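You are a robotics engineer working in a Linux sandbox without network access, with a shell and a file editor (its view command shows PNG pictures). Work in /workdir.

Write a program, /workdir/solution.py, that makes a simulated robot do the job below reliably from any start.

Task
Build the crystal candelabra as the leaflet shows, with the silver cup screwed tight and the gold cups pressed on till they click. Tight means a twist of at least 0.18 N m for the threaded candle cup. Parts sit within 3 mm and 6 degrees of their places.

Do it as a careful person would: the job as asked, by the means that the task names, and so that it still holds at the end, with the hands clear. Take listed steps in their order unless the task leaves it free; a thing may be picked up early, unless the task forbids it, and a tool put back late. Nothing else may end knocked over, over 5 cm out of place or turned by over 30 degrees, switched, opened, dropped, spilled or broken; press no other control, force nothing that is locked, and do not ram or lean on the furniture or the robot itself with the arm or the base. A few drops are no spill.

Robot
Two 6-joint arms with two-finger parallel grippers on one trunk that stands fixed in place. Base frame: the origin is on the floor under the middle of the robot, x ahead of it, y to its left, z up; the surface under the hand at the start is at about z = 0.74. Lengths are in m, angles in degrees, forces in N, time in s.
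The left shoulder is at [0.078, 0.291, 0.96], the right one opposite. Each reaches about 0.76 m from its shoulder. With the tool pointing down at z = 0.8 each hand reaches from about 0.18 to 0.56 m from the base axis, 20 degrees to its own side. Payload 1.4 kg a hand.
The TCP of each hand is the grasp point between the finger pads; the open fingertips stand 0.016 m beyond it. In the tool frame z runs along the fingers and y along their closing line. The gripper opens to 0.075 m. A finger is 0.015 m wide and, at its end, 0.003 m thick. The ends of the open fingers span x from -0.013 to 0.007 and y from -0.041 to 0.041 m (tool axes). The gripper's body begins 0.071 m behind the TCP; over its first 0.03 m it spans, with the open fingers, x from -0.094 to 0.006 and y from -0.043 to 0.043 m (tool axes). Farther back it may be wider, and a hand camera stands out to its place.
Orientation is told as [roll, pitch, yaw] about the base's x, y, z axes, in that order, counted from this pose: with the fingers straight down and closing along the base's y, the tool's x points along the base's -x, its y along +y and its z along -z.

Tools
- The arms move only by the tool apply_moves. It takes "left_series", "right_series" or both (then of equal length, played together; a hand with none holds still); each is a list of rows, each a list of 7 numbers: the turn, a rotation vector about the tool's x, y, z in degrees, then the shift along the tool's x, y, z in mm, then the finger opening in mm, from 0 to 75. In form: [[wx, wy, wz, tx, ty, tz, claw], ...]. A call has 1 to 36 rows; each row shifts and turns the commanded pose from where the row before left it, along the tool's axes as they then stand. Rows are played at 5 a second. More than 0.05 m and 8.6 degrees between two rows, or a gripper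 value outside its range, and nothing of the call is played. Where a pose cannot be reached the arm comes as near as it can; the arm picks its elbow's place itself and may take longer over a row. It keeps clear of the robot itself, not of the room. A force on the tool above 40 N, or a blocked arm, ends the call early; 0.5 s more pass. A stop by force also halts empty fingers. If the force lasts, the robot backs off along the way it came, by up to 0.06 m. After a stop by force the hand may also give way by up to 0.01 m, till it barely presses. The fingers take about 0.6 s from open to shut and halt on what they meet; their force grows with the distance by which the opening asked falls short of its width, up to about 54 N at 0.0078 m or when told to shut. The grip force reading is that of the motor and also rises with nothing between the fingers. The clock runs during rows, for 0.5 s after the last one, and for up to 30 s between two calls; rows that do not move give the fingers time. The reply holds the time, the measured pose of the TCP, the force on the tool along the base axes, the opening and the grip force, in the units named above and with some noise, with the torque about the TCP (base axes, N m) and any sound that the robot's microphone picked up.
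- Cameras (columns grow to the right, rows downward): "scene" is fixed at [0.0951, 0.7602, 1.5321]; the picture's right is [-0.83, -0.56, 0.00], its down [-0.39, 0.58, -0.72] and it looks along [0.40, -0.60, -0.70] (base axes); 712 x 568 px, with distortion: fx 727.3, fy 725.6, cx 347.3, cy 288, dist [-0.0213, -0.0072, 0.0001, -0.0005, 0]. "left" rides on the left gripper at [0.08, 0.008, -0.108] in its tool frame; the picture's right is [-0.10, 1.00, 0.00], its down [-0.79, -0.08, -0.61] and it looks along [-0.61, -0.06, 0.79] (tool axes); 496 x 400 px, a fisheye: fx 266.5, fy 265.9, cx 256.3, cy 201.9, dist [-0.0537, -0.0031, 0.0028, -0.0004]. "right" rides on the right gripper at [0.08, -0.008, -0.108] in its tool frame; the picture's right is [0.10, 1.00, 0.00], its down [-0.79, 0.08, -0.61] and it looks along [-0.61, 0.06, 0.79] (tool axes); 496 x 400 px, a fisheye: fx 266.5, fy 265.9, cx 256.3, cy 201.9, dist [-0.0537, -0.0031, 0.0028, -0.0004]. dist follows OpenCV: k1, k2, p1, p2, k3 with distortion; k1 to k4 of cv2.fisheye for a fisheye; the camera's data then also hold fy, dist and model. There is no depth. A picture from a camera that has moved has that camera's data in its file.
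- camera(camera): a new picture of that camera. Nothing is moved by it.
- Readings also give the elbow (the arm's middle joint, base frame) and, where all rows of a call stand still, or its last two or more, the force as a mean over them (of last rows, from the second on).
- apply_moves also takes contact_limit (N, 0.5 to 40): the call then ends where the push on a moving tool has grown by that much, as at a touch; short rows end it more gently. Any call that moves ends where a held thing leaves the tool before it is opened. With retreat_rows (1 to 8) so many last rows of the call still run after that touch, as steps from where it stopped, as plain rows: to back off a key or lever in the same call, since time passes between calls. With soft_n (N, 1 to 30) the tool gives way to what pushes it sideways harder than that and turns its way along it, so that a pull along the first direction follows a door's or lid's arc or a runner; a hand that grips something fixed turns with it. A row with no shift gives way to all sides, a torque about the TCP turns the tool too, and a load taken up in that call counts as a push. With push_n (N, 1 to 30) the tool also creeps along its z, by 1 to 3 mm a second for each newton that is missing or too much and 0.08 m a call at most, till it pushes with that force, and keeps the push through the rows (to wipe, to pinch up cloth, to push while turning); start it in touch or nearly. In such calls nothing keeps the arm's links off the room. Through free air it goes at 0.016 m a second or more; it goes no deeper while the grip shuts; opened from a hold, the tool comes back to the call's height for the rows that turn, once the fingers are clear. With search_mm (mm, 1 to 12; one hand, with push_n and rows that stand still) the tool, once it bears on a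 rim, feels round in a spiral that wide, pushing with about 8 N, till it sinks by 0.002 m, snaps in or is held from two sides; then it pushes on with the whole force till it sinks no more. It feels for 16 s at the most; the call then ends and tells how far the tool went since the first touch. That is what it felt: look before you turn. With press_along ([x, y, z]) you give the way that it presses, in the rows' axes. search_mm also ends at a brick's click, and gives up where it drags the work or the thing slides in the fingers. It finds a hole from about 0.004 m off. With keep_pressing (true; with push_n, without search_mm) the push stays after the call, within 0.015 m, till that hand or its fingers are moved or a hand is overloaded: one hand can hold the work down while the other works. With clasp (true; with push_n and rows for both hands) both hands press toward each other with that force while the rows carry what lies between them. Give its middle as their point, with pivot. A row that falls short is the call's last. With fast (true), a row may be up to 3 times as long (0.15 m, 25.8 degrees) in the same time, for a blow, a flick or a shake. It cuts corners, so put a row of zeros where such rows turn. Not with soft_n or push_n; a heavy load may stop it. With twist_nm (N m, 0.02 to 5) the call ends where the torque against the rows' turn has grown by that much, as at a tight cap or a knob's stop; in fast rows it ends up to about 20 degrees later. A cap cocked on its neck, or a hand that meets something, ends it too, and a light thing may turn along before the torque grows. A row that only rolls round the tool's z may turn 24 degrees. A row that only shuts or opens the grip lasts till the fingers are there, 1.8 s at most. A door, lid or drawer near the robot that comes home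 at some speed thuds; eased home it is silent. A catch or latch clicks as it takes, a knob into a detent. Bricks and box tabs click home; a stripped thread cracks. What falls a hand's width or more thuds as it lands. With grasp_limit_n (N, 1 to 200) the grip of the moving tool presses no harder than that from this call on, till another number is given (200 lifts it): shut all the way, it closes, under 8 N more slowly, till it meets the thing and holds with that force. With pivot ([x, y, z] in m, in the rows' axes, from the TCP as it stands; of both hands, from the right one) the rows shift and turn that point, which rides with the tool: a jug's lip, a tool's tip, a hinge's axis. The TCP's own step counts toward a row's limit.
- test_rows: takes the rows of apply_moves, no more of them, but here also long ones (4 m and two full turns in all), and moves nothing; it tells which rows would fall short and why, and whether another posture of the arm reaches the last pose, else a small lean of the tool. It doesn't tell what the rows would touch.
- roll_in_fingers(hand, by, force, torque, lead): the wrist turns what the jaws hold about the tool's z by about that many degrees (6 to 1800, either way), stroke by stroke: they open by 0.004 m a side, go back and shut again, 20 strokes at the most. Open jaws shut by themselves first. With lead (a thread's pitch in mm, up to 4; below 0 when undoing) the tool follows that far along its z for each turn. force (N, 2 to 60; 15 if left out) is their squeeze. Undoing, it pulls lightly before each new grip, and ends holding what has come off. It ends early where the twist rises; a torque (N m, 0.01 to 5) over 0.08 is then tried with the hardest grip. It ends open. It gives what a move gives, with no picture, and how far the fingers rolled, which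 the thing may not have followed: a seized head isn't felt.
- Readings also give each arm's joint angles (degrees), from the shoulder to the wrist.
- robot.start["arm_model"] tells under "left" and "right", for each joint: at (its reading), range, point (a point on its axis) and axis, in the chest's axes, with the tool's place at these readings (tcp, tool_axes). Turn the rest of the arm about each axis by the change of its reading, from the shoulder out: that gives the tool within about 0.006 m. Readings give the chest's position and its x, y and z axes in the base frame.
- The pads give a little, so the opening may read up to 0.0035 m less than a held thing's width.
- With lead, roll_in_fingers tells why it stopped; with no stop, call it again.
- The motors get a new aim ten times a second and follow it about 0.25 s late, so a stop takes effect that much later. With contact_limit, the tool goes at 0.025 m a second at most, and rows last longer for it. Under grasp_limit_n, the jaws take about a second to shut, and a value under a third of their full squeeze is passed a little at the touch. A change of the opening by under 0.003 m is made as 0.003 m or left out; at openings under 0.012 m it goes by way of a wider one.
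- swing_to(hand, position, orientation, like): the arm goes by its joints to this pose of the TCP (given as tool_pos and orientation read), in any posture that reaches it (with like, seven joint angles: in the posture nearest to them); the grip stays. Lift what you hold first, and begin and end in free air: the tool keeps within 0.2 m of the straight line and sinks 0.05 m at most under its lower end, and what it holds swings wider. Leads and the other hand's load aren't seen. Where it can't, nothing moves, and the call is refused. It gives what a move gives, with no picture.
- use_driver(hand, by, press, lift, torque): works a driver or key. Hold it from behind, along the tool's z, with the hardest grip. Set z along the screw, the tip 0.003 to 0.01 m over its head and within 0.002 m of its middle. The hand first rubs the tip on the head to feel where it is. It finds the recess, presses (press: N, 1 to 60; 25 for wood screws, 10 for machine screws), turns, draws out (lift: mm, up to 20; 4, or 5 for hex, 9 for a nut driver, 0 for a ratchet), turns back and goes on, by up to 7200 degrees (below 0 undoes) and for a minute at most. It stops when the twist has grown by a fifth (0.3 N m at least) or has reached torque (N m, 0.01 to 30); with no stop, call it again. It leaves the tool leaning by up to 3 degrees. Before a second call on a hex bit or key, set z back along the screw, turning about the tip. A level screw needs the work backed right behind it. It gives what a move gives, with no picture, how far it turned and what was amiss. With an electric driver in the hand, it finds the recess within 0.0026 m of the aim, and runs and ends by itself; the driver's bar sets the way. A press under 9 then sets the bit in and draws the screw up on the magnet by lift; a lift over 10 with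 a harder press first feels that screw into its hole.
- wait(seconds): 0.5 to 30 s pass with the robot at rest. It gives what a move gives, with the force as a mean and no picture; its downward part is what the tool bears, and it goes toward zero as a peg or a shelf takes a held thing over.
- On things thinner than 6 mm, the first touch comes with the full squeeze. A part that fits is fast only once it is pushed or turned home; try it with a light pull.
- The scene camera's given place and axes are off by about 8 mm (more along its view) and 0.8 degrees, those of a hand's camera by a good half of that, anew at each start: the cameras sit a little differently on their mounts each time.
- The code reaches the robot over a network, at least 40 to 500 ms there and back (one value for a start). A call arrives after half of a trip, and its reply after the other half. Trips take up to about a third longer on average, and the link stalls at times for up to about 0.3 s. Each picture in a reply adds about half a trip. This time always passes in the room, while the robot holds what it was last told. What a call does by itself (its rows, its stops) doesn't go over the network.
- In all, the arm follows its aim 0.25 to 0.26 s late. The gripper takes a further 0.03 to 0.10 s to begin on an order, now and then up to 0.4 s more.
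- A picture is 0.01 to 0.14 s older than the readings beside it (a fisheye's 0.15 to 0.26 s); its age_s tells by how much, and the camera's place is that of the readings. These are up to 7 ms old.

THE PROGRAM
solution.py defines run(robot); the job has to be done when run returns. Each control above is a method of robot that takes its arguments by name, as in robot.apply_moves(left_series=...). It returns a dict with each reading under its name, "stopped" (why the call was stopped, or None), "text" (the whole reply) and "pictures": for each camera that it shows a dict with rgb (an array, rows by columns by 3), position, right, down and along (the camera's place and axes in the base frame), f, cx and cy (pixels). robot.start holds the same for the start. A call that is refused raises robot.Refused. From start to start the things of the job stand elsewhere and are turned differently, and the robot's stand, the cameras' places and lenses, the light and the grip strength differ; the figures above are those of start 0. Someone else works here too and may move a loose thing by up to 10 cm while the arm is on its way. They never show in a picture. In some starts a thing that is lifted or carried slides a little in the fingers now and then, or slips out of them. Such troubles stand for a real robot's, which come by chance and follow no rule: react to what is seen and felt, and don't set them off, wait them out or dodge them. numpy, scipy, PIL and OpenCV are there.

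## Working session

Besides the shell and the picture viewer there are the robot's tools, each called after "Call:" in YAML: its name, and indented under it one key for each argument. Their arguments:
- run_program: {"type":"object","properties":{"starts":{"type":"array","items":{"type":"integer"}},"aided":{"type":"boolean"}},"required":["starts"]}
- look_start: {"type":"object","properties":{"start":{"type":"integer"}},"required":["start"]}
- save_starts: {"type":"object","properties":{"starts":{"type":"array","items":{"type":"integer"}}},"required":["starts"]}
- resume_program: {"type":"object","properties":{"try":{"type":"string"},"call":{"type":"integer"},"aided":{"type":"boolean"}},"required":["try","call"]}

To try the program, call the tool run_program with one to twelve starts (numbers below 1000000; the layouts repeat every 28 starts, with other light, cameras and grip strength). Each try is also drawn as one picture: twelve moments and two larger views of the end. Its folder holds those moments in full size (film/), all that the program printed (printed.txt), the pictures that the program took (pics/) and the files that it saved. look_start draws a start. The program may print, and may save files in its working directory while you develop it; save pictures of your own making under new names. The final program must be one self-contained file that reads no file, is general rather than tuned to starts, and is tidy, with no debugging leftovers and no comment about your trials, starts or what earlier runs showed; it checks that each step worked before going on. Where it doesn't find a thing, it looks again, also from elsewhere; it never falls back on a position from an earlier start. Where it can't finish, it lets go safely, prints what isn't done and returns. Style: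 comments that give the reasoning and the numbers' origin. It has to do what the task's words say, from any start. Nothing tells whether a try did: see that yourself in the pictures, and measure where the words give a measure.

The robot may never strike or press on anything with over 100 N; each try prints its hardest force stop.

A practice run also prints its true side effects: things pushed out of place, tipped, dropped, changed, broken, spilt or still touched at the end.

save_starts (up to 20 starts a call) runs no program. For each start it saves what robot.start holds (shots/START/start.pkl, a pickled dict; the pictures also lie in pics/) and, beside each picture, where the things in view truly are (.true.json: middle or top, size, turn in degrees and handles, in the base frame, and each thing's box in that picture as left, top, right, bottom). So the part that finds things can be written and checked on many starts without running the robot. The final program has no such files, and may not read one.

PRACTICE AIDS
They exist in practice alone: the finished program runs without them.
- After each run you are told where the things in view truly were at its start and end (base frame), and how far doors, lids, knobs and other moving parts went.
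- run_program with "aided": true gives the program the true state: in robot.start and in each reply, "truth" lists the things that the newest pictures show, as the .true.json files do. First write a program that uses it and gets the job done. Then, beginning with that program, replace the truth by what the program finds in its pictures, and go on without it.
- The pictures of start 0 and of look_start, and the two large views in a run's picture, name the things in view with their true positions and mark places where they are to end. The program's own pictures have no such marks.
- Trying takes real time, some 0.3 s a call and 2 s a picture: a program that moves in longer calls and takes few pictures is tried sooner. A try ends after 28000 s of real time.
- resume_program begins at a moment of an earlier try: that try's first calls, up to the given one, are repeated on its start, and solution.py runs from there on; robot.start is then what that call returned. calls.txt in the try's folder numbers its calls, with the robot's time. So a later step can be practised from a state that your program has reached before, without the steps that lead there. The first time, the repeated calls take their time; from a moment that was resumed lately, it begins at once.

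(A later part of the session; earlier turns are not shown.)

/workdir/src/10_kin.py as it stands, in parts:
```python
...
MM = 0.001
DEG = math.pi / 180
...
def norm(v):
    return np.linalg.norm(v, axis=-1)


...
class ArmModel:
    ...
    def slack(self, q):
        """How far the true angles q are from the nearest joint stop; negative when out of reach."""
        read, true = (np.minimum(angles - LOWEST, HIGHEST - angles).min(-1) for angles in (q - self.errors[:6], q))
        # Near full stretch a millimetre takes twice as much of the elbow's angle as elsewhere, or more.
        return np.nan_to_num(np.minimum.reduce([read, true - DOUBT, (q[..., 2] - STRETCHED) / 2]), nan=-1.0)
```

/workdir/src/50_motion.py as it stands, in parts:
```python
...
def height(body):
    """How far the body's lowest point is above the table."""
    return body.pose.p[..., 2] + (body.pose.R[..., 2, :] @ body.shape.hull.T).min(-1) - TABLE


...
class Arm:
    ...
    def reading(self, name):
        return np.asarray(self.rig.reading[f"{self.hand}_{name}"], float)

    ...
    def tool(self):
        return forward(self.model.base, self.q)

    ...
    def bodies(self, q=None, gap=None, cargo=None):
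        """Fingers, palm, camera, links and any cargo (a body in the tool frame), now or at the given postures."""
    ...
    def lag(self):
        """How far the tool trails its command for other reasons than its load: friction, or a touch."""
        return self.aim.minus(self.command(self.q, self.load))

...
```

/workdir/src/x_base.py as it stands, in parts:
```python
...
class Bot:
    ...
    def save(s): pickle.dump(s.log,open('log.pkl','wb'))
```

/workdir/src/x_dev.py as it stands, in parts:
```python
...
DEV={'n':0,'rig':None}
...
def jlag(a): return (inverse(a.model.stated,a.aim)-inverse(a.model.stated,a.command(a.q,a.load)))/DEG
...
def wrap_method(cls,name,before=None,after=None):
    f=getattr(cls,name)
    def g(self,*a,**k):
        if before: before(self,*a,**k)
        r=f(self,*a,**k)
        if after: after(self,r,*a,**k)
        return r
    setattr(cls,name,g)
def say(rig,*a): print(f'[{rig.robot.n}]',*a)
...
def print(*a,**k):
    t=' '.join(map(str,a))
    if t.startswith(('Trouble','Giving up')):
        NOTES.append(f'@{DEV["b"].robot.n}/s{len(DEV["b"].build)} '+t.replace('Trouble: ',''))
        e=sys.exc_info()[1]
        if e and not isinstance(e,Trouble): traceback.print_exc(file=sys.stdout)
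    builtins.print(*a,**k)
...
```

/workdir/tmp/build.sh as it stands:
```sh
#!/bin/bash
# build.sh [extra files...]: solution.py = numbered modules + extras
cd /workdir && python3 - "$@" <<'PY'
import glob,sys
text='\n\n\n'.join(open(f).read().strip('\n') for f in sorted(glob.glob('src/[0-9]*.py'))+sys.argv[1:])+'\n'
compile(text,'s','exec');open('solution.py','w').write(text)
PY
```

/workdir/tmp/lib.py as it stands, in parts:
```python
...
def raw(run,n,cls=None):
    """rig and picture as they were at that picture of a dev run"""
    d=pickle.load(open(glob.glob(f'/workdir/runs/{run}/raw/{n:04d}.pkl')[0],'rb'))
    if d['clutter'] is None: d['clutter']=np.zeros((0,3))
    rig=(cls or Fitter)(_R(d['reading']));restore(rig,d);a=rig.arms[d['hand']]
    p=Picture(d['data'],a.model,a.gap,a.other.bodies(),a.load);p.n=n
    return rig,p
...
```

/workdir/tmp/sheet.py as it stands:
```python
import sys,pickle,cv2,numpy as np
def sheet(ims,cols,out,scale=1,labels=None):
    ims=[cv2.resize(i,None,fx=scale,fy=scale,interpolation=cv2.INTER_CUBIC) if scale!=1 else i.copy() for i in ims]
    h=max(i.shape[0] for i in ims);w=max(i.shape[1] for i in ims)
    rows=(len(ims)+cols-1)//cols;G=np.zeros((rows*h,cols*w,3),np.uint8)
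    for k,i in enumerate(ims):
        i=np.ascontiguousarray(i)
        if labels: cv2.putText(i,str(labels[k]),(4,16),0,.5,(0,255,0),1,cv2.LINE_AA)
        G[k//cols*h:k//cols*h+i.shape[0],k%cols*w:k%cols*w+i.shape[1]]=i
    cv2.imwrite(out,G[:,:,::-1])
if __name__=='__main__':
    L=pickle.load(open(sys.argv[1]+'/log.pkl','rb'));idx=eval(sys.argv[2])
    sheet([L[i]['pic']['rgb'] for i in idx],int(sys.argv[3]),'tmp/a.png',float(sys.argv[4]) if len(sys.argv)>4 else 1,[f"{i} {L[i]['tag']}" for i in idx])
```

Call:
run_program:
  starts: [56,57,58,59,60,61,62,75]

```text
start 56: the program ran to its end; ended at 1547 s after 1036 calls; force stops 0; side effects: none; picture: runs/058_start56/film.png
truly, at the start (base frame, m): candelabra foot middle [0.593, 0.098, 0.825], turned 177.0 degrees; large crystal ball middle [0.558, 0.48, 0.757], turned 179.0 degrees; spacer ring middle [0.503, -0.009, 0.747], turned 154.0 degrees; large crystal ball middle [0.494, -0.072, 0.757], turned -54.0 degrees; cross arm middle [0.375, 0.275, 0.761], turned -90.0 degrees; small crystal ball middle [0.494, 0.473, 0.755], turned 12.0 degrees; drip dish middle [0.405, -0.082, 0.746], turned 130.0 degrees; drip dish middle [0.264, -0.048, 0.746], turned -59.0 degrees; drip dish middle [0.314, -0.134, 0.746], turned -173.0 degrees; taper candle middle [0.579, -0.201, 0.798], turned -92.0 degrees; taper candle middle [0.577, -0.263, 0.798], turned -92.0 degrees; taper candle middle [0.574, -0.325, 0.798], turned -92.0 degrees; crystal drop middle [0.505, 0.294, 0.746], turned -125.0 degrees; crystal drop middle [0.456, 0.046, 0.746], turned 74.0 degrees; crystal drop middle [0.727, 0.462, 0.746], turned -122.0 degrees; crystal drop middle [0.627, 0.454, 0.746], turned 91.0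 degrees
truly, at the end (base frame, m): candelabra foot middle [0.316, 0.067, 0.825], turned 134.0 degrees; large crystal ball middle [0.316, 0.068, 0.783], turned 120.0 degrees; spacer ring middle [0.317, 0.067, 0.807], turned 154.0 degrees; large crystal ball middle [0.316, 0.067, 0.831], turned -27.0 degrees; cross arm middle [0.316, 0.067, 0.869], turned -87.0 degrees; small crystal ball middle [0.317, 0.067, 0.879], turned -48.0 degrees; drip dish middle [0.322, -0.053, 0.882], turned 160.0 degrees; drip dish middle [0.316, 0.068, 0.9], turned 3.0 degrees; drip dish middle [0.31, 0.187, 0.882], turned -124.0 degrees; taper candle middle [0.322, -0.054, 0.947], turned -60.0 degrees; taper candle middle [0.311, 0.186, 0.947], turned -30.0 degrees; taper candle middle [0.316, 0.067, 0.971], turned -39.0 degrees; crystal drop middle [0.313, 0.126, 0.841], turned -20.0 degrees; crystal drop middle [0.376, 0.07, 0.841], turned 3.0 degrees; crystal drop middle [0.257, 0.064, 0.841], turned 150.0 degrees; crystal drop middle [0.318, 0.007, 0.841], turned 77.0 degrees
2] locate candle 0.56 [ 0.62 -0.59 -2.09] 0.9
   fit@[1031, 1032] foot s=0.38 n=2225 d=[ 0.11  0.5  -0.49] r=[0. 0. 0.]; cross arm s=0.40 n=4422 d=[ 0.4   0.3  -0.66] r=[ 0.11 -0.24 -0.15]
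   fit@[1031, 1032] candle s=0.56 n=360 d=[-0.56 -0.5  -1.21] r=[ 0.56 -0.93  0.  ]; gold cup s=0.40 n=382 d=[-0.01  0.3   0.05] r=[0. 0. 0.]
[1032] locate candle 0.56 [ 0.31 -0.28 -1.24] 1.3
The candelabra is built.
.                                                                                                                                                                                                                                                                                                                                                                                                                                                                                                                                                                                                                                                                                                                                                                                                                                                                                                                                                                                                                                                                                                                                                                                                                                                                                                                                                                                                                                                                                                                                                                                                                                                                                                                                                                                                                                                                                                                                                                                                                                                                                
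END steps 19 calls 1036 t 1547.2 cpu 223 
@275/s3 the large ball is no longer where it was.

start 57: the program ran to its end; ended at 1836 s after 1055 calls; force stops 0; side effects: none; picture: runs/058_start57/film.png
truly, at the start (base frame, m): candelabra foot middle [0.508, 0.027, 0.825], turned -95.0 degrees; large crystal ball middle [0.645, 0.146, 0.757], turned -31.0 degrees; spacer ring middle [0.353, -0.027, 0.747], turned 65.0 degrees; large crystal ball middle [0.397, 0.055, 0.757], turned 87.0 degrees; cross arm middle [0.366, 0.286, 0.761], turned 76.0 degrees; small crystal ball middle [0.515, 0.273, 0.755], turned -24.0 degrees; drip dish middle [0.54, -0.105, 0.746], turned 180.0 degrees; drip dish middle [0.418, -0.307, 0.746], turned 49.0 degrees; drip dish middle [0.329, -0.27, 0.746], turned 23.0 degrees; taper candle middle [0.64, -0.11, 0.798], turned -93.0 degrees; taper candle middle [0.637, -0.172, 0.798], turned -93.0 degrees; taper candle middle [0.634, -0.234, 0.798], turned -93.0 degrees; crystal drop middle [0.699, 0.472, 0.746], turned 75.0 degrees; crystal drop middle [0.646, 0.073, 0.746], turned -92.0 degrees; crystal drop middle [0.618, 0.47, 0.746], turned 40.0 degrees; crystal drop middle [0.558, 0.147, 0.746], turned 102.0 degrees
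truly, at the end (base frame, m): candelabra foot middle [0.38, 0.07, 0.825], turned -73.0 degrees; large crystal ball middle [0.381, 0.07, 0.831], turned -60.0 degrees; spacer ring middle [0.381, 0.07, 0.807], turned 75.0 degrees; large crystal ball middle [0.38, 0.069, 0.783], turned 118.0 degrees; cross arm middle [0.381, 0.07, 0.869], turned 92.0 degrees; small crystal ball middle [0.38, 0.069, 0.879], turned -63.0 degrees; drip dish middle [0.376, 0.189, 0.882], turned -136.0 degrees; drip dish middle [0.38, 0.069, 0.9], turned 97.0 degrees; drip dish middle [0.386, -0.049, 0.882], turned 34.0 degrees; taper candle middle [0.385, -0.05, 0.947], turned -71.0 degrees; taper candle middle [0.376, 0.19, 0.947], turned -40.0 degrees; taper candle middle [0.381, 0.069, 0.971], turned -50.0 degrees; crystal drop middle [0.383, 0.011, 0.841], turned 39.0 degrees; crystal drop middle [0.44, 0.074, 0.841], turned -22.0 degrees; crystal drop middle [0.32, 0.068, 0.841], turned -32.0 degrees; crystal drop middle [0.378, 0.129, 0.841], turned -48.0 degrees
1051] locate candle 0.5 [-0.15 -0.05  0.41] 0.3
   fit@[1050, 1051] foot s=0.45 n=2282 d=[-0.08 -0.42 -0.09] r=[0. 0. 0.]; cross arm s=0.40 n=4004 d=[ 0.02  0.37 -0.14] r=[ 0.16 -0.19 -0.04]
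   fit@[1050, 1051] candle s=0.64 n=382 d=[-0.41 -0.22 -0.52] r=[ 0.04 -0.    0.  ]; gold cup s=0.49 n=442 d=[0.16 0.13 0.08] r=[0. 0. 0.]
[1051] locate candle 0.64 [-0.56 -0.31 -0.6 ] 0.3
The candelabra is built.
.                                                                                                                                                                                                                                                                                                                                                                                                                                                                                                                                                                                                                                                                                                                                                                                                                                                                                                                                                                                                                                                                                                                                                                                                                                                                                                                                                                                                                                                                                                                                                                                                                                                                                                                                                                                                                                                                                                                                                                                                                                                                                
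END steps 19 calls 1055 t 1836.1 cpu 225 
@209/s2 the spacer ring is no longer where it was.

start 58: the program ran to its end; ended at 1696 s after 947 calls; force stops 0; side effects: none; picture: runs/058_start58/film.png
truly, at the start (base frame, m): candelabra foot middle [0.499, 0.034, 0.825], turned -89.0 degrees; large crystal ball middle [0.477, 0.41, 0.757], turned 70.0 degrees; spacer ring middle [0.605, 0.095, 0.747], turned -36.0 degrees; large crystal ball middle [0.41, 0.485, 0.757], turned 16.0 degrees; cross arm middle [0.316, 0.296, 0.761], turned 104.0 degrees; small crystal ball middle [0.604, 0.0, 0.755], turned 9.0 degrees; drip dish middle [0.464, -0.134, 0.746], turned 164.0 degrees; drip dish middle [0.35, -0.269, 0.746], turned 104.0 degrees; drip dish middle [0.322, 0.036, 0.746], turned 151.0 degrees; taper candle middle [0.565, -0.178, 0.798], turned -90.0 degrees; taper candle middle [0.565, -0.24, 0.798], turned -90.0 degrees; taper candle middle [0.565, -0.302, 0.798], turned -90.0 degrees; crystal drop middle [0.679, 0.487, 0.746], turned 9.0 degrees; crystal drop middle [0.453, 0.221, 0.746], turned 155.0 degrees; crystal drop middle [0.565, 0.156, 0.746], turned -126.0 degrees; crystal drop middle [0.497, 0.308, 0.746], turned 135.0 degrees
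truly, at the end (base frame, m): candelabra foot middle [0.312, -0.01, 0.825], turned -70.0 degrees; large crystal ball middle [0.312, -0.01, 0.783], turned 0.0 degrees; spacer ring middle [0.312, -0.011, 0.807], turned -65.0 degrees; large crystal ball middle [0.312, -0.01, 0.831], turned -65.0 degrees; cross arm middle [0.312, -0.01, 0.869], turned 91.0 degrees; small crystal ball middle [0.312, -0.01, 0.879], turned 28.0 degrees; drip dish middle [0.312, -0.01, 0.9], turned -168.0 degrees; drip dish middle [0.313, -0.13, 0.882], turned 114.0 degrees; drip dish middle [0.311, 0.11, 0.882], turned 164.0 degrees; taper candle middle [0.313, -0.13, 0.947], turned -70.0 degrees; taper candle middle [0.311, 0.11, 0.947], turned -30.0 degrees; taper candle middle [0.312, -0.011, 0.971], turned -40.0 degrees; crystal drop middle [0.251, -0.01, 0.841], turned 135.0 degrees; crystal drop middle [0.371, -0.009, 0.841], turned 60.0 degrees; crystal drop middle [0.31, 0.05, 0.841], turned -27.0 degrees; crystal drop middle [0.312, -0.069, 0.841], turned -22.0 degrees
.]
[943] locate candle 0.63 [ 0.12  0.   -0.51] 0.1
   fit@[942, 943] foot s=0.42 n=1855 d=[ 0.5  -0.29  0.05] r=[0. 0. 0.]; cross arm s=0.40 n=3895 d=[ 0.04  0.33 -0.27] r=[-0.05  0.11 -0.03]
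   fit@[942, 943] candle s=0.56 n=140 d=[-0.94 -0.41  0.99] r=[ 0.09 -0.59  0.  ]; gold cup s=0.39 n=366 d=[ 0.22 -0.01  0.  ] r=[0. 0. 0.]
[943] locate candle 0.56 [-0.61 -0.32  0.99] 0.5
The candelabra is built.
.                                                                                                                                                                                                                                                                                                                                                                                                                                                                                                                                                                                                                                                                                                                                                                                                                                                                                                                                                                                                                                                                                                                                                                                                                                                                                                                                                                                                                                                                                                                                                                                                                                                                                                                                                                                                                                                                                                                                                                                                                                                                                
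END steps 19 calls 947 t 1695.8 cpu 212 
@590/s12 the drip dish is no longer where it was.

start 59: the program ran to its end; ended at 1526 s after 1005 calls; force stops 0; side effects: none; picture: runs/058_start59/film.png
truly, at the start (base frame, m): candelabra foot middle [0.536, 0.137, 0.825], turned 96.0 degrees; large crystal ball middle [0.619, 0.374, 0.757], turned 0.0 degrees; spacer ring middle [0.467, -0.06, 0.747], turned -99.0 degrees; large crystal ball middle [0.447, 0.292, 0.757], turned -43.0 degrees; cross arm middle [0.314, 0.305, 0.761], turned -96.0 degrees; small crystal ball middle [0.652, 0.462, 0.755], turned -165.0 degrees; drip dish middle [0.36, -0.111, 0.746], turned 100.0 degrees; drip dish middle [0.358, -0.198, 0.746], turned 17.0 degrees; drip dish middle [0.563, -0.019, 0.746], turned -77.0 degrees; taper candle middle [0.511, -0.13, 0.798], turned -92.0 degrees; taper candle middle [0.509, -0.192, 0.798], turned -92.0 degrees; taper candle middle [0.507, -0.254, 0.798], turned -92.0 degrees; crystal drop middle [0.61, 0.307, 0.746], turned -58.0 degrees; crystal drop middle [0.463, 0.401, 0.746], turned -4.0 degrees; crystal drop middle [0.5, 0.442, 0.746], turned 167.0 degrees; threaded candle cup middle [0.266, 0.023, 0.754], turned 24.0 degrees
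truly, at the end (base frame, m): candelabra foot middle [0.394, 0.128, 0.825], turned 69.0 degrees; large crystal ball middle [0.395, 0.128, 0.831], turned -28.0 degrees; spacer ring middle [0.394, 0.129, 0.807], turned -90.0 degrees; large crystal ball middle [0.394, 0.128, 0.783], turned -72.0 degrees; cross arm middle [0.395, 0.128, 0.869], turned -90.0 degrees; small crystal ball middle [0.394, 0.128, 0.879], turned 175.0 degrees; drip dish middle [0.394, 0.008, 0.882], turned 112.0 degrees; drip dish middle [0.395, 0.249, 0.882], turned 66.0 degrees; drip dish middle [0.394, 0.128, 0.9], turned -58.0 degrees; taper candle middle [0.395, 0.248, 0.947], turned -80.0 degrees; taper candle middle [0.394, 0.009, 0.947], turned -59.0 degrees; taper candle middle [0.394, 0.128, 0.971], turned -39.0 degrees; crystal drop middle [0.395, 0.069, 0.841], turned 125.0 degrees; crystal drop middle [0.394, 0.188, 0.841], turned -35.0 degrees; crystal drop middle [0.454, 0.128, 0.841], turned 2.0 degrees; crystal drop middle [0.335, 0.129, 0.841], turned 84.0 degrees
s=0.44 n=266 d=[ 0.33 -0.27  0.56] r=[0. 0. 0.]
[1002] locate candle 0.48 [-0.56 -0.02 -0.62] 0.5
   fit@[1001, 1002] foot s=0.39 n=1605 d=[-0.15 -0.27 -0.17] r=[0. 0. 0.]; cross arm s=0.43 n=3807 d=[ 0.29 -0.12 -0.21] r=[-0.1  -0.3   0.11]
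   fit@[1001, 1002] candle s=0.77 n=290 d=[-0.96 -0.17 -1.75] r=[ 0.63 -0.22  0.  ]; gold cup s=0.57 n=244 d=[0.24 0.2  0.11] r=[0. 0. 0.]
[1002] locate candle 0.77 [-1.    0.21 -1.86] 0.7
The candelabra is built.
.                                                                                                                                                                                                                                                                                                                                                                                                                                                                                                                                                                                                                                                                                                                                                                                                                                                                                                                                                                                                                                                                                                                                                                                                                                                                                                                                                                                                                                                                                                                                                                                                                                                                                                                                                                                                                                                                                                                                                                                                                                                                                
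END steps 19 calls 1005 t 1526.2 cpu 243

start 60: the program ran to its end; ended at 1613 s after 1091 calls; force stops 1, the hardest at 40 N; side effects: none; picture: runs/058_start60/film.png
truly, at the start (base frame, m): candelabra foot middle [0.366, -0.279, 0.825], turned 167.0 degrees; large crystal ball middle [0.568, 0.563, 0.757], turned -99.0 degrees; spacer ring middle [0.607, 0.362, 0.747], turned -150.0 degrees; large crystal ball middle [0.668, 0.451, 0.757], turned -7.0 degrees; cross arm middle [0.361, 0.326, 0.761], turned -93.0 degrees; small crystal ball middle [0.346, 0.503, 0.755], turned -156.0 degrees; drip dish middle [0.359, 0.081, 0.746], turned -15.0 degrees; drip dish middle [0.213, 0.189, 0.746], turned 133.0 degrees; drip dish middle [0.262, -0.146, 0.746], turned -154.0 degrees; taper candle middle [0.453, -0.019, 0.798], turned -82.0 degrees; taper candle middle [0.462, -0.08, 0.798], turned -82.0 degrees; taper candle middle [0.471, -0.142, 0.798], turned -82.0 degrees; crystal drop middle [0.41, 0.541, 0.746], turned 16.0 degrees; crystal drop middle [0.486, 0.071, 0.746], turned 49.0 degrees; crystal drop middle [0.628, 0.255, 0.746], turned 175.0 degrees; crystal drop middle [0.592, 0.149, 0.746], turned 0.0 degrees
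truly, at the end (base frame, m): candelabra foot middle [0.325, 0.112, 0.825], turned -151.0 degrees; large crystal ball middle [0.325, 0.111, 0.783], turned -162.0 degrees; spacer ring middle [0.325, 0.111, 0.807], turned 174.0 degrees; large crystal ball middle [0.324, 0.112, 0.831], turned -26.0 degrees; cross arm middle [0.324, 0.112, 0.869], turned -89.0 degrees; small crystal ball middle [0.324, 0.111, 0.879], turned 125.0 degrees; drip dish middle [0.324, 0.112, 0.9], turned -13.0 degrees; drip dish middle [0.321, 0.232, 0.882], turned 85.0 degrees; drip dish middle [0.326, -0.008, 0.882], turned -115.0 degrees; taper candle middle [0.327, -0.008, 0.947], turned -70.0 degrees; taper candle middle [0.32, 0.232, 0.947], turned -40.0 degrees; taper candle middle [0.324, 0.111, 0.971], turned -40.0 degrees; crystal drop middle [0.384, 0.113, 0.841], turned 84.0 degrees; crystal drop middle [0.322, 0.171, 0.841], turned -17.0 degrees; crystal drop middle [0.263, 0.11, 0.841], turned -15.0 degrees; crystal drop middle [0.325, 0.051, 0.841], turned 11.0 degrees
dest at 40 N
   [1089] apply_moves: stops so far: 1, the hardest at 40 N
   [1090] apply_moves: stops so far: 1, the hardest at 40 N
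   [1091] apply_moves: stops so far: 1, the hardest at 40 N
The candelabra is built.
.                                                                                                                                                                                                                                                                                                                                                                                                                                                                                                                                                                                                                                                                                                                                                                                                                                                                                                                                                                                                                                                                                                                                                                                                                                                                                                                                                                                                                                                                                                                                                                                                                                                                                                                                                                                                                                                                                                                                                                                                                                                                                
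END steps 19 calls 1091 t 1613.1 cpu 258 
@557/s8 the left arm was stopped in row 1 (left hand): the force on the tool passed its limit at 40 N (the readings are from after the stop); the commanded pose is now the measured one.
@565/s8 the drop does not lie quite as was thought.

start 61: the program ran to its end; ended at 1479 s after 986 calls; force stops 0; side effects: none; picture: runs/058_start61/film.png
truly, at the start (base frame, m): candelabra foot middle [0.525, -0.055, 0.825], turned 91.0 degrees; large crystal ball middle [0.279, 0.397, 0.757], turned 115.0 degrees; spacer ring middle [0.495, 0.084, 0.747], turned 176.0 degrees; large crystal ball middle [0.458, 0.155, 0.757], turned 0.0 degrees; cross arm middle [0.305, 0.152, 0.761], turned -77.0 degrees; small crystal ball middle [0.59, 0.487, 0.755], turned -88.0 degrees; drip dish middle [0.569, 0.114, 0.746], turned -114.0 degrees; drip dish middle [0.276, -0.168, 0.746], turned -24.0 degrees; drip dish middle [0.394, -0.306, 0.746], turned 66.0 degrees; taper candle middle [0.53, -0.216, 0.798], turned -83.0 degrees; taper candle middle [0.538, -0.278, 0.798], turned -83.0 degrees; taper candle middle [0.545, -0.339, 0.798], turned -83.0 degrees; crystal drop middle [0.45, 0.231, 0.746], turned 156.0 degrees; crystal drop middle [0.492, 0.321, 0.746], turned -163.0 degrees; crystal drop middle [0.445, 0.434, 0.746], turned 162.0 degrees; crystal drop middle [0.612, 0.293, 0.746], turned -163.0 degrees
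truly, at the end (base frame, m): candelabra foot middle [0.373, -0.069, 0.825], turned 101.0 degrees; large crystal ball middle [0.373, -0.069, 0.831], turned -5.0 degrees; spacer ring middle [0.374, -0.068, 0.807], turned 149.0 degrees; large crystal ball middle [0.373, -0.069, 0.783], turned -38.0 degrees; cross arm middle [0.373, -0.069, 0.869], turned -98.0 degrees; small crystal ball middle [0.374, -0.068, 0.879], turned -167.0 degrees; drip dish middle [0.373, -0.068, 0.9], turned -152.0 degrees; drip dish middle [0.356, -0.187, 0.882], turned -22.0 degrees; drip dish middle [0.39, 0.05, 0.882], turned 123.0 degrees; taper candle middle [0.373, -0.069, 0.971], turned -50.0 degrees; taper candle middle [0.39, 0.049, 0.947], turned -39.0 degrees; taper candle middle [0.356, -0.187, 0.947], turned -59.0 degrees; crystal drop middle [0.365, -0.128, 0.841], turned 45.0 degrees; crystal drop middle [0.381, -0.01, 0.841], turned 43.0 degrees; crystal drop middle [0.433, -0.077, 0.841], turned -6.0 degrees; crystal drop middle [0.314, -0.061, 0.841], turned -61.0 degrees
. 0.]
[982] locate candle 0.74 [-0.21 -0.25 -0.25] 0.4
   fit@[981, 982] foot s=0.40 n=2180 d=[-0.5   0.84  0.11] r=[0. 0. 0.]; cross arm s=0.39 n=4327 d=[-0.65  0.08  0.02] r=[ 0.14 -0.07  0.02]
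   fit@[981, 982] candle s=0.56 n=476 d=[-0.25  0.18 -0.94] r=[0.09 0.3  0.  ]; gold cup s=0.41 n=291 d=[-0.38 -0.22  0.35] r=[0. 0. 0.]
[982] locate candle 0.56 [-0.15  0.49 -1.28] 0.3
The candelabra is built.
.                                                                                                                                                                                                                                                                                                                                                                                                                                                                                                                                                                                                                                                                                                                                                                                                                                                                                                                                                                                                                                                                                                                                                                                                                                                                                                                                                                                                                                                                                                                                                                                                                                                                                                                                                                                                                                                                                                                                                                                                                                                                                
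END steps 19 calls 986 t 1478.8 cpu 239 
@585/s11 the drip dish is no longer where it was.

start 62: the program ran to its end; ended at 1434 s after 995 calls; force stops 0; side effects: none; picture: runs/058_start62/film.png
truly, at the start (base frame, m): candelabra foot middle [0.41, 0.09, 0.825], turned -90.0 degrees; large crystal ball middle [0.591, 0.443, 0.757], turned -154.0 degrees; spacer ring middle [0.558, -0.015, 0.747], turned 102.0 degrees; large crystal ball middle [0.274, 0.179, 0.757], turned -116.0 degrees; cross arm middle [0.246, 0.363, 0.761], turned -92.0 degrees; small crystal ball middle [0.535, 0.063, 0.755], turned -161.0 degrees; drip dish middle [0.314, -0.053, 0.746], turned -137.0 degrees; drip dish middle [0.451, -0.021, 0.746], turned -87.0 degrees; drip dish middle [0.262, -0.286, 0.746], turned 59.0 degrees; taper candle middle [0.463, -0.106, 0.798], turned -83.0 degrees; taper candle middle [0.471, -0.167, 0.798], turned -83.0 degrees; taper candle middle [0.478, -0.229, 0.798], turned -83.0 degrees; crystal drop middle [0.395, 0.254, 0.746], turned 9.0 degrees; crystal drop middle [0.538, 0.347, 0.746], turned 41.0 degrees; crystal drop middle [0.376, 0.345, 0.746], turned 18.0 degrees; crystal drop middle [0.508, 0.201, 0.746], turned 112.0 degrees
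truly, at the end (base frame, m): candelabra foot middle [0.317, 0.071, 0.825], turned -65.0 degrees; large crystal ball middle [0.316, 0.072, 0.831], turned -170.0 degrees; spacer ring middle [0.316, 0.071, 0.807], turned 93.0 degrees; large crystal ball middle [0.316, 0.071, 0.783], turned -136.0 degrees; cross arm middle [0.317, 0.071, 0.869], turned -91.0 degrees; small crystal ball middle [0.316, 0.072, 0.879], turned 178.0 degrees; drip dish middle [0.315, -0.048, 0.882], turned -147.0 degrees; drip dish middle [0.316, 0.072, 0.9], turned -70.0 degrees; drip dish middle [0.319, 0.191, 0.882], turned 118.0 degrees; taper candle middle [0.315, -0.049, 0.947], turned -70.0 degrees; taper candle middle [0.319, 0.191, 0.947], turned -40.0 degrees; taper candle middle [0.317, 0.072, 0.971], turned -30.0 degrees; crystal drop middle [0.317, 0.131, 0.841], turned 36.0 degrees; crystal drop middle [0.256, 0.072, 0.841], turned 13.0 degrees; crystal drop middle [0.377, 0.07, 0.841], turned 58.0 degrees; crystal drop middle [0.316, 0.01, 0.841], turned -23.0 degrees
  fit@[990, 991] foot s=0.45 n=2114 d=[-0.11  0.7  -0.06] r=[0. 0. 0.]; cross arm s=0.44 n=3712 d=[-0.19 -0.12 -0.2 ] r=[ 0.15 -0.08  0.  ]
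   fit@[990, 991] candle s=0.79 n=154 d=[-0.3  -1.08  0.04] r=[-0.28  0.22  0.  ]; gold cup s=0.48 n=305 d=[-0.04 -0.08  0.03] r=[0. 0. 0.]
[991] locate candle 0.79 [-0.47 -1.27  0.01] 0.2
The candelabra is built.
.                                                                                                                                                                                                                                                                                                                                                                                                                                                                                                                                                                                                                                                                                                                                                                                                                                                                                                                                                                                                                                                                                                                                                                                                                                                                                                                                                                                                                                                                                                                                                                                                                                                                                                                                                                                                                                                                                                                                                                                                                                                                                
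END steps 19 calls 995 t 1434.2 cpu 259 
@564/s11 the drip dish does not lie quite as was thought.
@795/s15 the left hand is held back by 9 mm.

start 75: the program ran to its end; ended at 1650 s after 1010 calls; force stops 0; side effects: none; picture: runs/058_start75/film.png
truly, at the start (base frame, m): candelabra foot middle [0.41, -0.06, 0.825], turned -90.0 degrees; large crystal ball middle [0.382, 0.181, 0.757], turned 9.0 degrees; spacer ring middle [0.366, -0.195, 0.747], turned 158.0 degrees; large crystal ball middle [0.628, 0.235, 0.757], turned 98.0 degrees; cross arm middle [0.24, 0.07, 0.761], turned 85.0 degrees; small crystal ball middle [0.408, 0.409, 0.755], turned 55.0 degrees; drip dish middle [0.274, -0.136, 0.746], turned 73.0 degrees; drip dish middle [0.246, -0.46, 0.746], turned -124.0 degrees; drip dish middle [0.26, -0.338, 0.746], turned 160.0 degrees; taper candle middle [0.362, -0.269, 0.798], turned -88.0 degrees; taper candle middle [0.365, -0.331, 0.798], turned -88.0 degrees; taper candle middle [0.367, -0.393, 0.798], turned -88.0 degrees; crystal drop middle [0.323, 0.303, 0.746], turned -75.0 degrees; crystal drop middle [0.524, 0.156, 0.746], turned 13.0 degrees; crystal drop middle [0.399, 0.097, 0.746], turned -4.0 degrees; crystal drop middle [0.493, 0.339, 0.746], turned -114.0 degrees
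truly, at the end (base frame, m): candelabra foot middle [0.359, 0.06, 0.825], turned -60.0 degrees; large crystal ball middle [0.359, 0.06, 0.783], turned -13.0 degrees; spacer ring middle [0.36, 0.06, 0.807], turned 175.0 degrees; large crystal ball middle [0.359, 0.059, 0.831], turned 98.0 degrees; cross arm middle [0.359, 0.059, 0.869], turned 88.0 degrees; small crystal ball middle [0.359, 0.06, 0.879], turned -7.0 degrees; drip dish middle [0.36, 0.059, 0.9], turned 89.0 degrees; drip dish middle [0.363, 0.179, 0.882], turned 24.0 degrees; drip dish middle [0.356, -0.06, 0.882], turned -93.0 degrees; taper candle middle [0.36, 0.06, 0.971], turned -41.0 degrees; taper candle middle [0.363, 0.179, 0.947], turned -21.0 degrees; taper candle middle [0.355, -0.061, 0.947], turned -30.0 degrees; crystal drop middle [0.358, -0.001, 0.841], turned -26.0 degrees; crystal drop middle [0.299, 0.062, 0.841], turned 82.0 degrees; crystal drop middle [0.42, 0.057, 0.841], turned 13.0 degrees; crystal drop middle [0.361, 0.118, 0.841], turned -17.0 degrees
. 0.]
[1006] locate candle 0.76 [-0.07 -0.64 -0.58] 0.3
   fit@[1005, 1006] foot s=0.45 n=2521 d=[ 0.06 -0.12  0.33] r=[0. 0. 0.]; cross arm s=0.41 n=3848 d=[-0.29 -0.75  0.09] r=[ 0.14 -0.04  0.02]
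   fit@[1005, 1006] candle s=0.49 n=41 d=[-0.2  -0.06  0.01] r=[-0.08  0.26  0.  ]; gold cup s=0.24 n=104 d=[0.27 0.06 0.17] r=[0. 0. 0.]
[1006] locate candle 0.2 [-0.7  -0.19 -0.16] 0.2
The candelabra is built.
.                                                                                                                                                                                                                                                                                                                                                                                                                                                                                                                                                                                                                                                                                                                                                                                                                                                                                                                                                                                                                                                                                                                                                                                                                                                                                                                                                                                                                                                                                                                                                                                                                                                                                                                                                                                                                                                                                                                                                                                                                                                                                
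END steps 19 calls 1010 t 1649.9 cpu 277 
@684/s13 the left hand is held back by 7 mm.
```

```bash
cd /workdir; cat tmp/lg.sh; tmp/lg.sh 058_start60 535 570 | cut -c1-260; echo ----; tmp/lg.sh 058_start62 785 800 | cut -c1-260; echo ---; tmp/lg.sh 058_start75 672 690 | cut -c1-260
```

```text
#!/bin/bash
# lg.sh RUN from to [f]: log lines between two call numbers (f: with the fits)
python3 - "$@" <<'P'
import sys,re,glob
run,a,b=sys.argv[1],int(sys.argv[2]),int(sys.argv[3]);n=0
for l in open(glob.glob(f'/workdir/runs/{run}/printed.txt')[0]):
    m=re.match(r'\s*(?:fit@)?\[(\d+)',l)
    if m: n=int(m[1])
    if a<=n<=b and not re.search(r'(apply_moves|wait): stops so far: \d+, the hardest at \d+ N$',l.strip()) and l.strip() and (len(sys.argv)>4 or 'fit@' not in l) and 'checkpoint' not in l: print(l.rstrip()[:230])
P
[538] lined [0.92 0.12 4.49] tilt 0.5
[539] lower 7.5 short 1.3 lag [ 1.21  0.76 -1.87] z 115.6
[540] lower 6.3 short -0.3 lag [ 0.2   0.42 -1.55] z 109.0
[543] entered drop 0.35
[544] lower 34.6 short 0.0 lag [ 0.75  0.94 -1.48] z 74.3
[549] locate drop 0.4 [-0.28 -0.26 -0.16] 0.4
##### 8 drop
[549] TAKE drop at [0.62 0.26] left cost 5.7 pitch 78 z52 spot [ 3. 13.] lean 12 lift 0.0
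   [555] apply_moves: stops so far: 1, the hardest at 40 N | stopped in row 1 (left hand): the force on the tool passed its limit at 40 N (the readings are from after the stop); the commanded pose is now the measured one
Trouble: the left arm was stopped in row 1 (left hand): the force on the tool passed its limit at 40 N (the readings are from after the stop); the commanded pose is now the measured one.
[557] RECOVER 1
[559] TAKE drop at [0.63 0.26] left cost 1.6 pitch None z52 spot [ 1.17 10.39] lean 13 lift 2.9
Trouble: the drop does not lie quite as was thought.
[565] RECOVER 1
[567] TAKE drop at [0.62 0.25] left cost 1.7 pitch None z52 spot [ 1.33 10.66] lean 11 lift 1.9
----
Trouble: the left hand is held back by 9 mm.
[795] RECOVER 1
[797] TAKE gold cup at [ 0.59 -0.13] right cost 1.0 pitch None z22 spot [-0.65  6.61] lean 35 lift 0.0
---
[675] locate drip dish 0.49 [-0.81  0.18 -0.23] 1.0
##### 13 silver cup
[675] TAKE silver cup at [ 0.52 -0.2 ] left cost 1.0 pitch 138 z7 spot [1.  9.5] lean 48 lift 0.0
Trouble: the left hand is held back by 7 mm.
[684] RECOVER 1
[686] TAKE silver cup at [ 0.52 -0.2 ] right cost 0.6 pitch 138 z31 spot [1.  9.5] lean 48 lift 0.0
```

```bash
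cd /workdir; tmp/lg.sh 058_start60 549 575 f| cut -c1-260; echo ----; tmp/lg.sh 058_start62 776 800 f| cut -c1-260; echo ---; tmp/lg.sh 058_start75 675 690 f| cut -c1-260; sed -n '550,558p' runs/058_start60/calls.txt | cut -c1-600; ls runs/058_start60 | head -40; cat tmp/lib.py; cat tmp/dbg.py
```

```text
[549] locate drop 0.4 [-0.28 -0.26 -0.16] 0.4
##### 8 drop
[549] TAKE drop at [0.62 0.26] left cost 5.7 pitch 78 z52 spot [ 3. 13.] lean 12 lift 0.0
   fit@[552] candle block s=0.00 n=0 d=[0. 0. 0.] r=[0. 0. 0.]
   fit@[552] drop s=0.42 n=255 d=[3.25 2.51 0.  ] r=[0.   0.   1.39]
   [555] apply_moves: stops so far: 1, the hardest at 40 N | stopped in row 1 (left hand): the force on the tool passed its limit at 40 N (the readings are from after the stop); the commanded pose is now the measured one
Trouble: the left arm was stopped in row 1 (left hand): the force on the tool passed its limit at 40 N (the readings are from after the stop); the commanded pose is now the measured one.
[557] RECOVER 1
[559] TAKE drop at [0.63 0.26] left cost 1.6 pitch None z52 spot [ 1.17 10.39] lean 13 lift 2.9
   fit@[562] candle block s=0.00 n=0 d=[0. 0. 0.] r=[0. 0. 0.]
   fit@[562] drop s=0.26 n=202 d=[-3.79 -3.18  0.  ] r=[0.  0.  5.2]
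   fit@[565] candle block s=0.00 n=0 d=[0. 0. 0.] r=[0. 0. 0.]
   fit@[565] drop s=0.43 n=260 d=[-1.35 -2.2   0.  ] r=[0.   0.   5.28]
Trouble: the drop does not lie quite as was thought.
[565] RECOVER 1
[567] TAKE drop at [0.62 0.25] left cost 1.7 pitch None z52 spot [ 1.33 10.66] lean 11 lift 1.9
   fit@[570] candle block s=0.00 n=0 d=[0. 0. 0.] r=[0. 0. 0.]
   fit@[570] drop s=0.30 n=202 d=[-0.82 -0.48  0.  ] r=[0.   0.   1.01]
   fit@[573] candle block s=0.00 n=0 d=[0. 0. 0.] r=[0. 0. 0.]
   fit@[573] drop s=0.37 n=258 d=[0.42 0.15 0.  ] r=[ 0.    0.   -0.63]
----
   [778] apply_moves: heard: snap
   fit@[783, 784] foot s=0.39 n=1749 d=[-0.99  0.38  0.53] r=[0. 0. 0.]; cross arm s=0.46 n=2608 d=[-0.13 -0.26  0.28] r=[-0.09 -0.29  0.23]
   fit@[783, 784] gold cup s=0.47 n=640 d=[0.3  0.36 0.01] r=[0.13 0.65 0.  ]; cross arm s=0.55 n=219 d=[0.2  0.07 0.22] r=[0. 0. 0.]
[784] locate gold cup 0.47 [-0.1   0.33 -0.21] 0.4
##### 15 gold cup
[784] TAKE gold cup at [ 0.59 -0.13] left cost 4.0 pitch 132 z25 spot [ 3. 13.] lean 46 lift 0.0
   fit@[788] candle block s=0.42 n=675 d=[-1.48  2.13  0.  ] r=[0.   0.   0.38]
   fit@[788] gold cup s=0.52 n=298 d=[-1.36 -0.84  0.  ] r=[ 0.    0.   -0.01]
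   fit@[791] candle block s=0.69 n=786 d=[ 0.52 -1.13  0.  ] r=[ 0.    0.   -0.26]
   fit@[791] gold cup s=0.45 n=378 d=[-0.23  0.02  0.  ] r=[0.   0.   0.17]
Trouble: the left hand is held back by 9 mm.
[795] RECOVER 1
[797] TAKE gold cup at [ 0.59 -0.13] right cost 1.0 pitch None z22 spot [-0.65  6.61] lean 35 lift 0.0
---
[675] locate drip dish 0.49 [-0.81  0.18 -0.23] 1.0
##### 13 silver cup
[675] TAKE silver cup at [ 0.52 -0.2 ] left cost 1.0 pitch 138 z7 spot [1.  9.5] lean 48 lift 0.0
   fit@[679] candle block s=0.49 n=629 d=[-1.16 -3.    0.  ] r=[ 0.  0. -0.]
   fit@[679] silver cup s=0.33 n=320 d=[-0.82 -0.48  0.  ] r=[ 0.    0.   -0.73]
Trouble: the left hand is held back by 7 mm.
[684] RECOVER 1
[686] TAKE silver cup at [ 0.52 -0.2 ] right cost 0.6 pitch 138 z31 spot [1.  9.5] lean 48 lift 0.0
   fit@[690] candle block s=0.60 n=271 d=[1.17 1.49 0.  ] r=[0.  0.  0.1]
   fit@[690] silver cup s=0.54 n=311 d=[1.33 0.96 0.  ] r=[ 0.    0.   -0.34]
550 817.4 s apply_moves
551 818.5 s wait
552 818.6 s camera
553 820.1 s apply_moves
554 821.5 s apply_moves
555 822.1 s apply_moves
556 822.9 s apply_moves
557 824.7 s apply_moves
558 825.5 s apply_moves
calls.txt
ck_00.pkl
ck_01.pkl
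ck_02.pkl
ck_03.pkl
ck_04.pkl
ck_05.pkl
ck_06.pkl
ck_07.pkl
ck_08.pkl
ck_09.pkl
ck_10.pkl
ck_11.pkl
ck_12.pkl
ck_13.pkl
ck_14.pkl
ck_15.pkl
ck_16.pkl
ck_17.pkl
ck_18.pkl
ck_19.pkl
dbg
film
film.png
pics
printed.txt
raw
solution.py
import glob,pickle,sys,time
sys.path.insert(0,'/workdir/tmp')
from sheet import sheet
for _f in sorted(glob.glob('/workdir/src/[0-9]*.py')): exec(compile(open(_f).read(),_f,'exec'))
np.set_printoptions(precision=2,suppress=True,linewidth=170)
def overlay(p,bodies,others=(),size=400,zoom=None,centre=None,gain=1.3,draw=True):
    """crop round the bodies with their model edges"""
    c=p.project(bodies[0].middle if centre is None else centre)
    r=zoom or max(14,1.25*bodies[0].shape.radius*p.focal[0]/norm(bodies[0].middle-p.camera.p))
    k=size/(2*r);M=np.array([[-k,0,size/2+k*c[0]],[0,-k,size/2+k*c[1]]])
    im=cv2.warpAffine(np.clip(p.rgb*gain,0,255).astype('u1'),M,(size,size),flags=cv2.INTER_CUBIC)
    if draw:
        pts,t,w=visible_edges(bodies,p,list(others))
        for x in p.project(pts)@M[:,:2].T+M[:,2]: cv2.circle(im,(int(x[0]*8),int(x[1]*8)),8,(0,255,0),-1,cv2.LINE_AA,3)
    return im
exec(open('/workdir/src/x_dev.py').read().split("DEV={")[0].split("def overlay")[0])
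class _R:
    def __init__(s,reading): s.start=reading;s.n=0
def raw(run,n,cls=None):
    """rig and picture as they were at that picture of a dev run"""
    d=pickle.load(open(glob.glob(f'/workdir/runs/{run}/raw/{n:04d}.pkl')[0],'rb'))
    if d['clutter'] is None: d['clutter']=np.zeros((0,3))
    rig=(cls or Fitter)(_R(d['reading']));restore(rig,d);a=rig.arms[d['hand']]
    p=Picture(d['data'],a.model,a.gap,a.other.bodies(),a.load);p.n=n
    return rig,p
def raws(run): return sorted(int(f[-8:-4]) for f in glob.glob(f'/workdir/runs/{run}*/raw/*.pkl'))
import sys,glob,cv2,os
from sheet import sheet
run=glob.glob(f'/workdir/runs/{sys.argv[1]}*')[0];a,b=(int(sys.argv[2]),int(sys.argv[3])) if len(sys.argv)>3 else (0,9999)
F=[f for f in sorted(glob.glob(run+'/dbg/*.jpg'),key=lambda f:int(f[:-4].split('_')[-1])) if a<=int(os.path.basename(f)[:4])<=b]
print(len(F));sheet([cv2.imread(f)[:,:,::-1] for f in F[:30]],min(len(F),5),'/workdir/tmp/a.png')
```

```bash
cd /workdir/tmp; export OMP_NUM_THREADS=1 OPENBLAS_NUM_THREADS=1; cat > t16.py <<'EOF'
from lib import *
ims=[]
for run,n in (('058_start60',552),('058_start62',791),('058_start75',679)):
    rig,p=raw(run,n);a=rig.arms[p.hand]
    print(run,'q',a.q/DEG,'slack',a.model.slack(a.q)/DEG,'tool',a.tool.p,'F',a.reading('contact_force'))
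    for b in rig.parts:
        if norm(b.middle-a.tool.p)<0.2: print('   ',b,b.middle,b.pose.axis)
    ims.append(p.rgb)
import PIL.Image
PIL.Image.fromarray(np.concatenate(ims,1)).save('a.png')
EOF
rm -f a.png; python3 t16.py
```

```text
058_start60 q [  5.7   73.77 -58.69  67.4   -8.09 -77.43] slack 3.656127823366079 tool [0.62 0.29 0.8 ] F [-5.7 -1.  -0.4]
    empty block [0.54 0.37 0.77] [0. 0. 1.]
    drop [0.62 0.26 0.75] [0.11 0.99 0.1 ]
    drip dish [0.46 0.2  0.75] [0. 0. 1.]
058_start62 q [-37.47  66.96 -35.79  14.56  -3.24 -26.85] slack 15.105216387785688 tool [ 0.57 -0.11  0.79] F [-3.1  1.5  0.7]
    candle block [ 0.47 -0.16  0.75] [0. 0. 1.]
    candle [ 0.48 -0.22  0.8 ] [0. 0. 1.]
    candle [ 0.47 -0.16  0.8 ] [0. 0. 1.]
    candle [ 0.46 -0.1   0.8 ] [0. 0. 1.]
    gold cup [ 0.59 -0.13  0.75] [ 0.94 -0.34  0.  ]
058_start75 q [-49.42  62.86 -27.46   8.06   6.13  -7.62] slack 19.269865892690454 tool [ 0.49 -0.17  0.8 ] F [ 3.1 -3.1 -1.5]
    candle [ 0.37 -0.33  0.8 ] [0. 0. 1.]
    candle [ 0.37 -0.27  0.8 ] [0. 0. 1.]
    drip dish [ 0.36 -0.06  0.88] [ 0.   -0.02  1.  ]
    gold cup [ 0.42 -0.17  0.75] [-1.    0.07  0.  ]
    gold cup [ 0.48 -0.31  0.75] [ 0.83 -0.56  0.  ]
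    silver cup [ 0.52 -0.2   0.75] [ 0.77 -0.64  0.  ]
```

View /workdir/tmp/a.png

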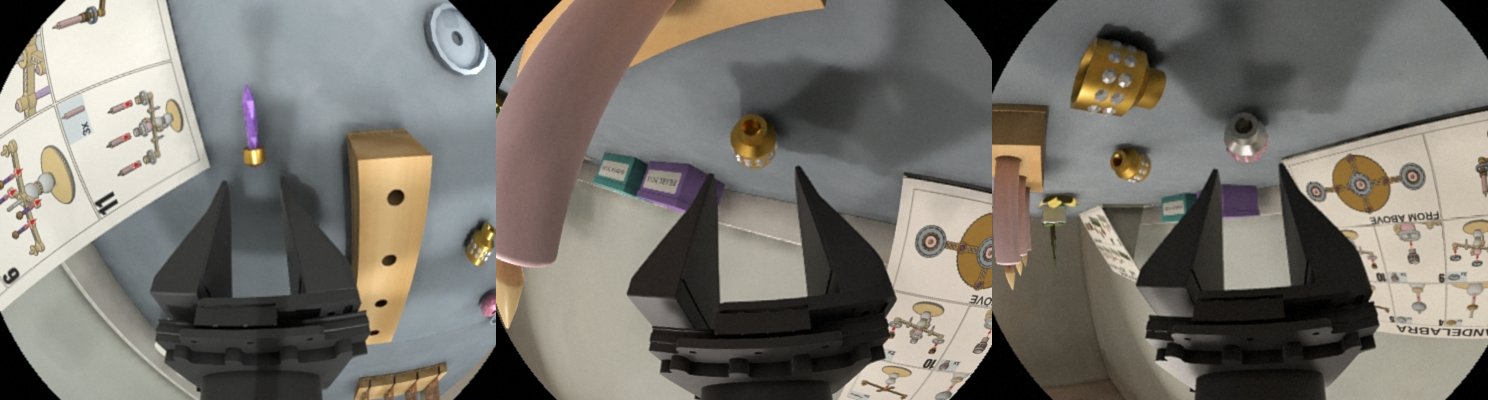

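```bash
cd /workdir/tmp; export OMP_NUM_THREADS=1 OPENBLAS_NUM_THREADS=1; grep -l "held back" ../runs/05*/printed.txt; for f in $(grep -l "hand is held back" ../runs/05*/printed.txt); do grep -n -B12 "^Trouble: .*hand is held back" $f | grep "TAKE\|held back\|HANDOVER\|SETDOWN" | cut -c1-200; done; echo; grep -h "TAKE" ../runs/05[0-8]*/printed.txt | awk '{for(i=1;i<=NF;i++) if($i=="lean") print int($(i+1)/3)*3}' | sort -n | uniq -c
```

```text
../runs/052_start41/printed.txt
../runs/057_start50/printed.txt
../runs/057_start55/printed.txt
../runs/058_start62/printed.txt
../runs/058_start75/printed.txt
133-[289] TAKE large ball at [0.74 0.32] left cost 2.5 pitch 54 z17 spot [ 3.  11.5] lean 54 lift 0.0
138:Trouble: the left hand is held back by 9 mm.
140-[300] TAKE large ball at [0.7  0.42] left cost 1.3 pitch 48 z17 spot [0. 6.] lean 48 lift 0.0
145:Trouble: the left hand is held back by 6 mm.
461-[784] TAKE gold cup at [ 0.59 -0.13] left cost 4.0 pitch 132 z25 spot [ 3. 13.] lean 46 lift 0.0
466:Trouble: the left hand is held back by 9 mm.
415-[675] TAKE silver cup at [ 0.52 -0.2 ] left cost 1.0 pitch 138 z7 spot [1.  9.5] lean 48 lift 0.0
418:Trouble: the left hand is held back by 7 mm.

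     40 0
     39 6
      4 9
     61 12
      6 15
     32 18
      5 21
     86 24
      2 27
    264 30
      3 33
    102 36
      6 39
    110 42
      3 45
    106 48
      6 51
      8 54
      5 60
```

```bash
cd /workdir; cat >> src/x_dev.py <<'EOF'
def _before_glide(a,goal,*x,**k): DEV['g']=(a.tool,a.lag)
def _after_glide(a,r,goal,*x,**k):
    if norm(goal.p-a.tool.p)>4*MM or DEV.get('loud'):
        t,l=DEV['g'];say(a.rig,'glide',a.hand,(goal.p-t.p)/MM,'short',(goal.p-a.tool.p)/MM,'lag was',l[3:]/MM,'is',a.lag[3:]/MM,'jlag',jlag(a),'F',a.reading('contact_force'),'low',np.array([height(b) for b in a.bodies()[:4]])/MM)
wrap_method(Arm,'glide',_before_glide,_after_glide)
EOF
cat > tmp/x_stop.py <<'EOF'
DEV['loud']=1
class Stop(BaseException): pass
def _stop(s,r,a,p,g): raise Stop()
wrap_method(Handler,'close_on',None,_stop)
_run2=run
def run(robot):
    try: _run2(robot)
    except Stop: pass
EOF
grep "checkpoint 13" runs/058_start75/printed.txt; echo /workdir/runs/058_start75/ck_13.pkl > tmp/CK; tmp/build.sh src/x_dev.py tmp/x_stop.py
```

```text
== checkpoint 13 at call 675 t=1062.1
```

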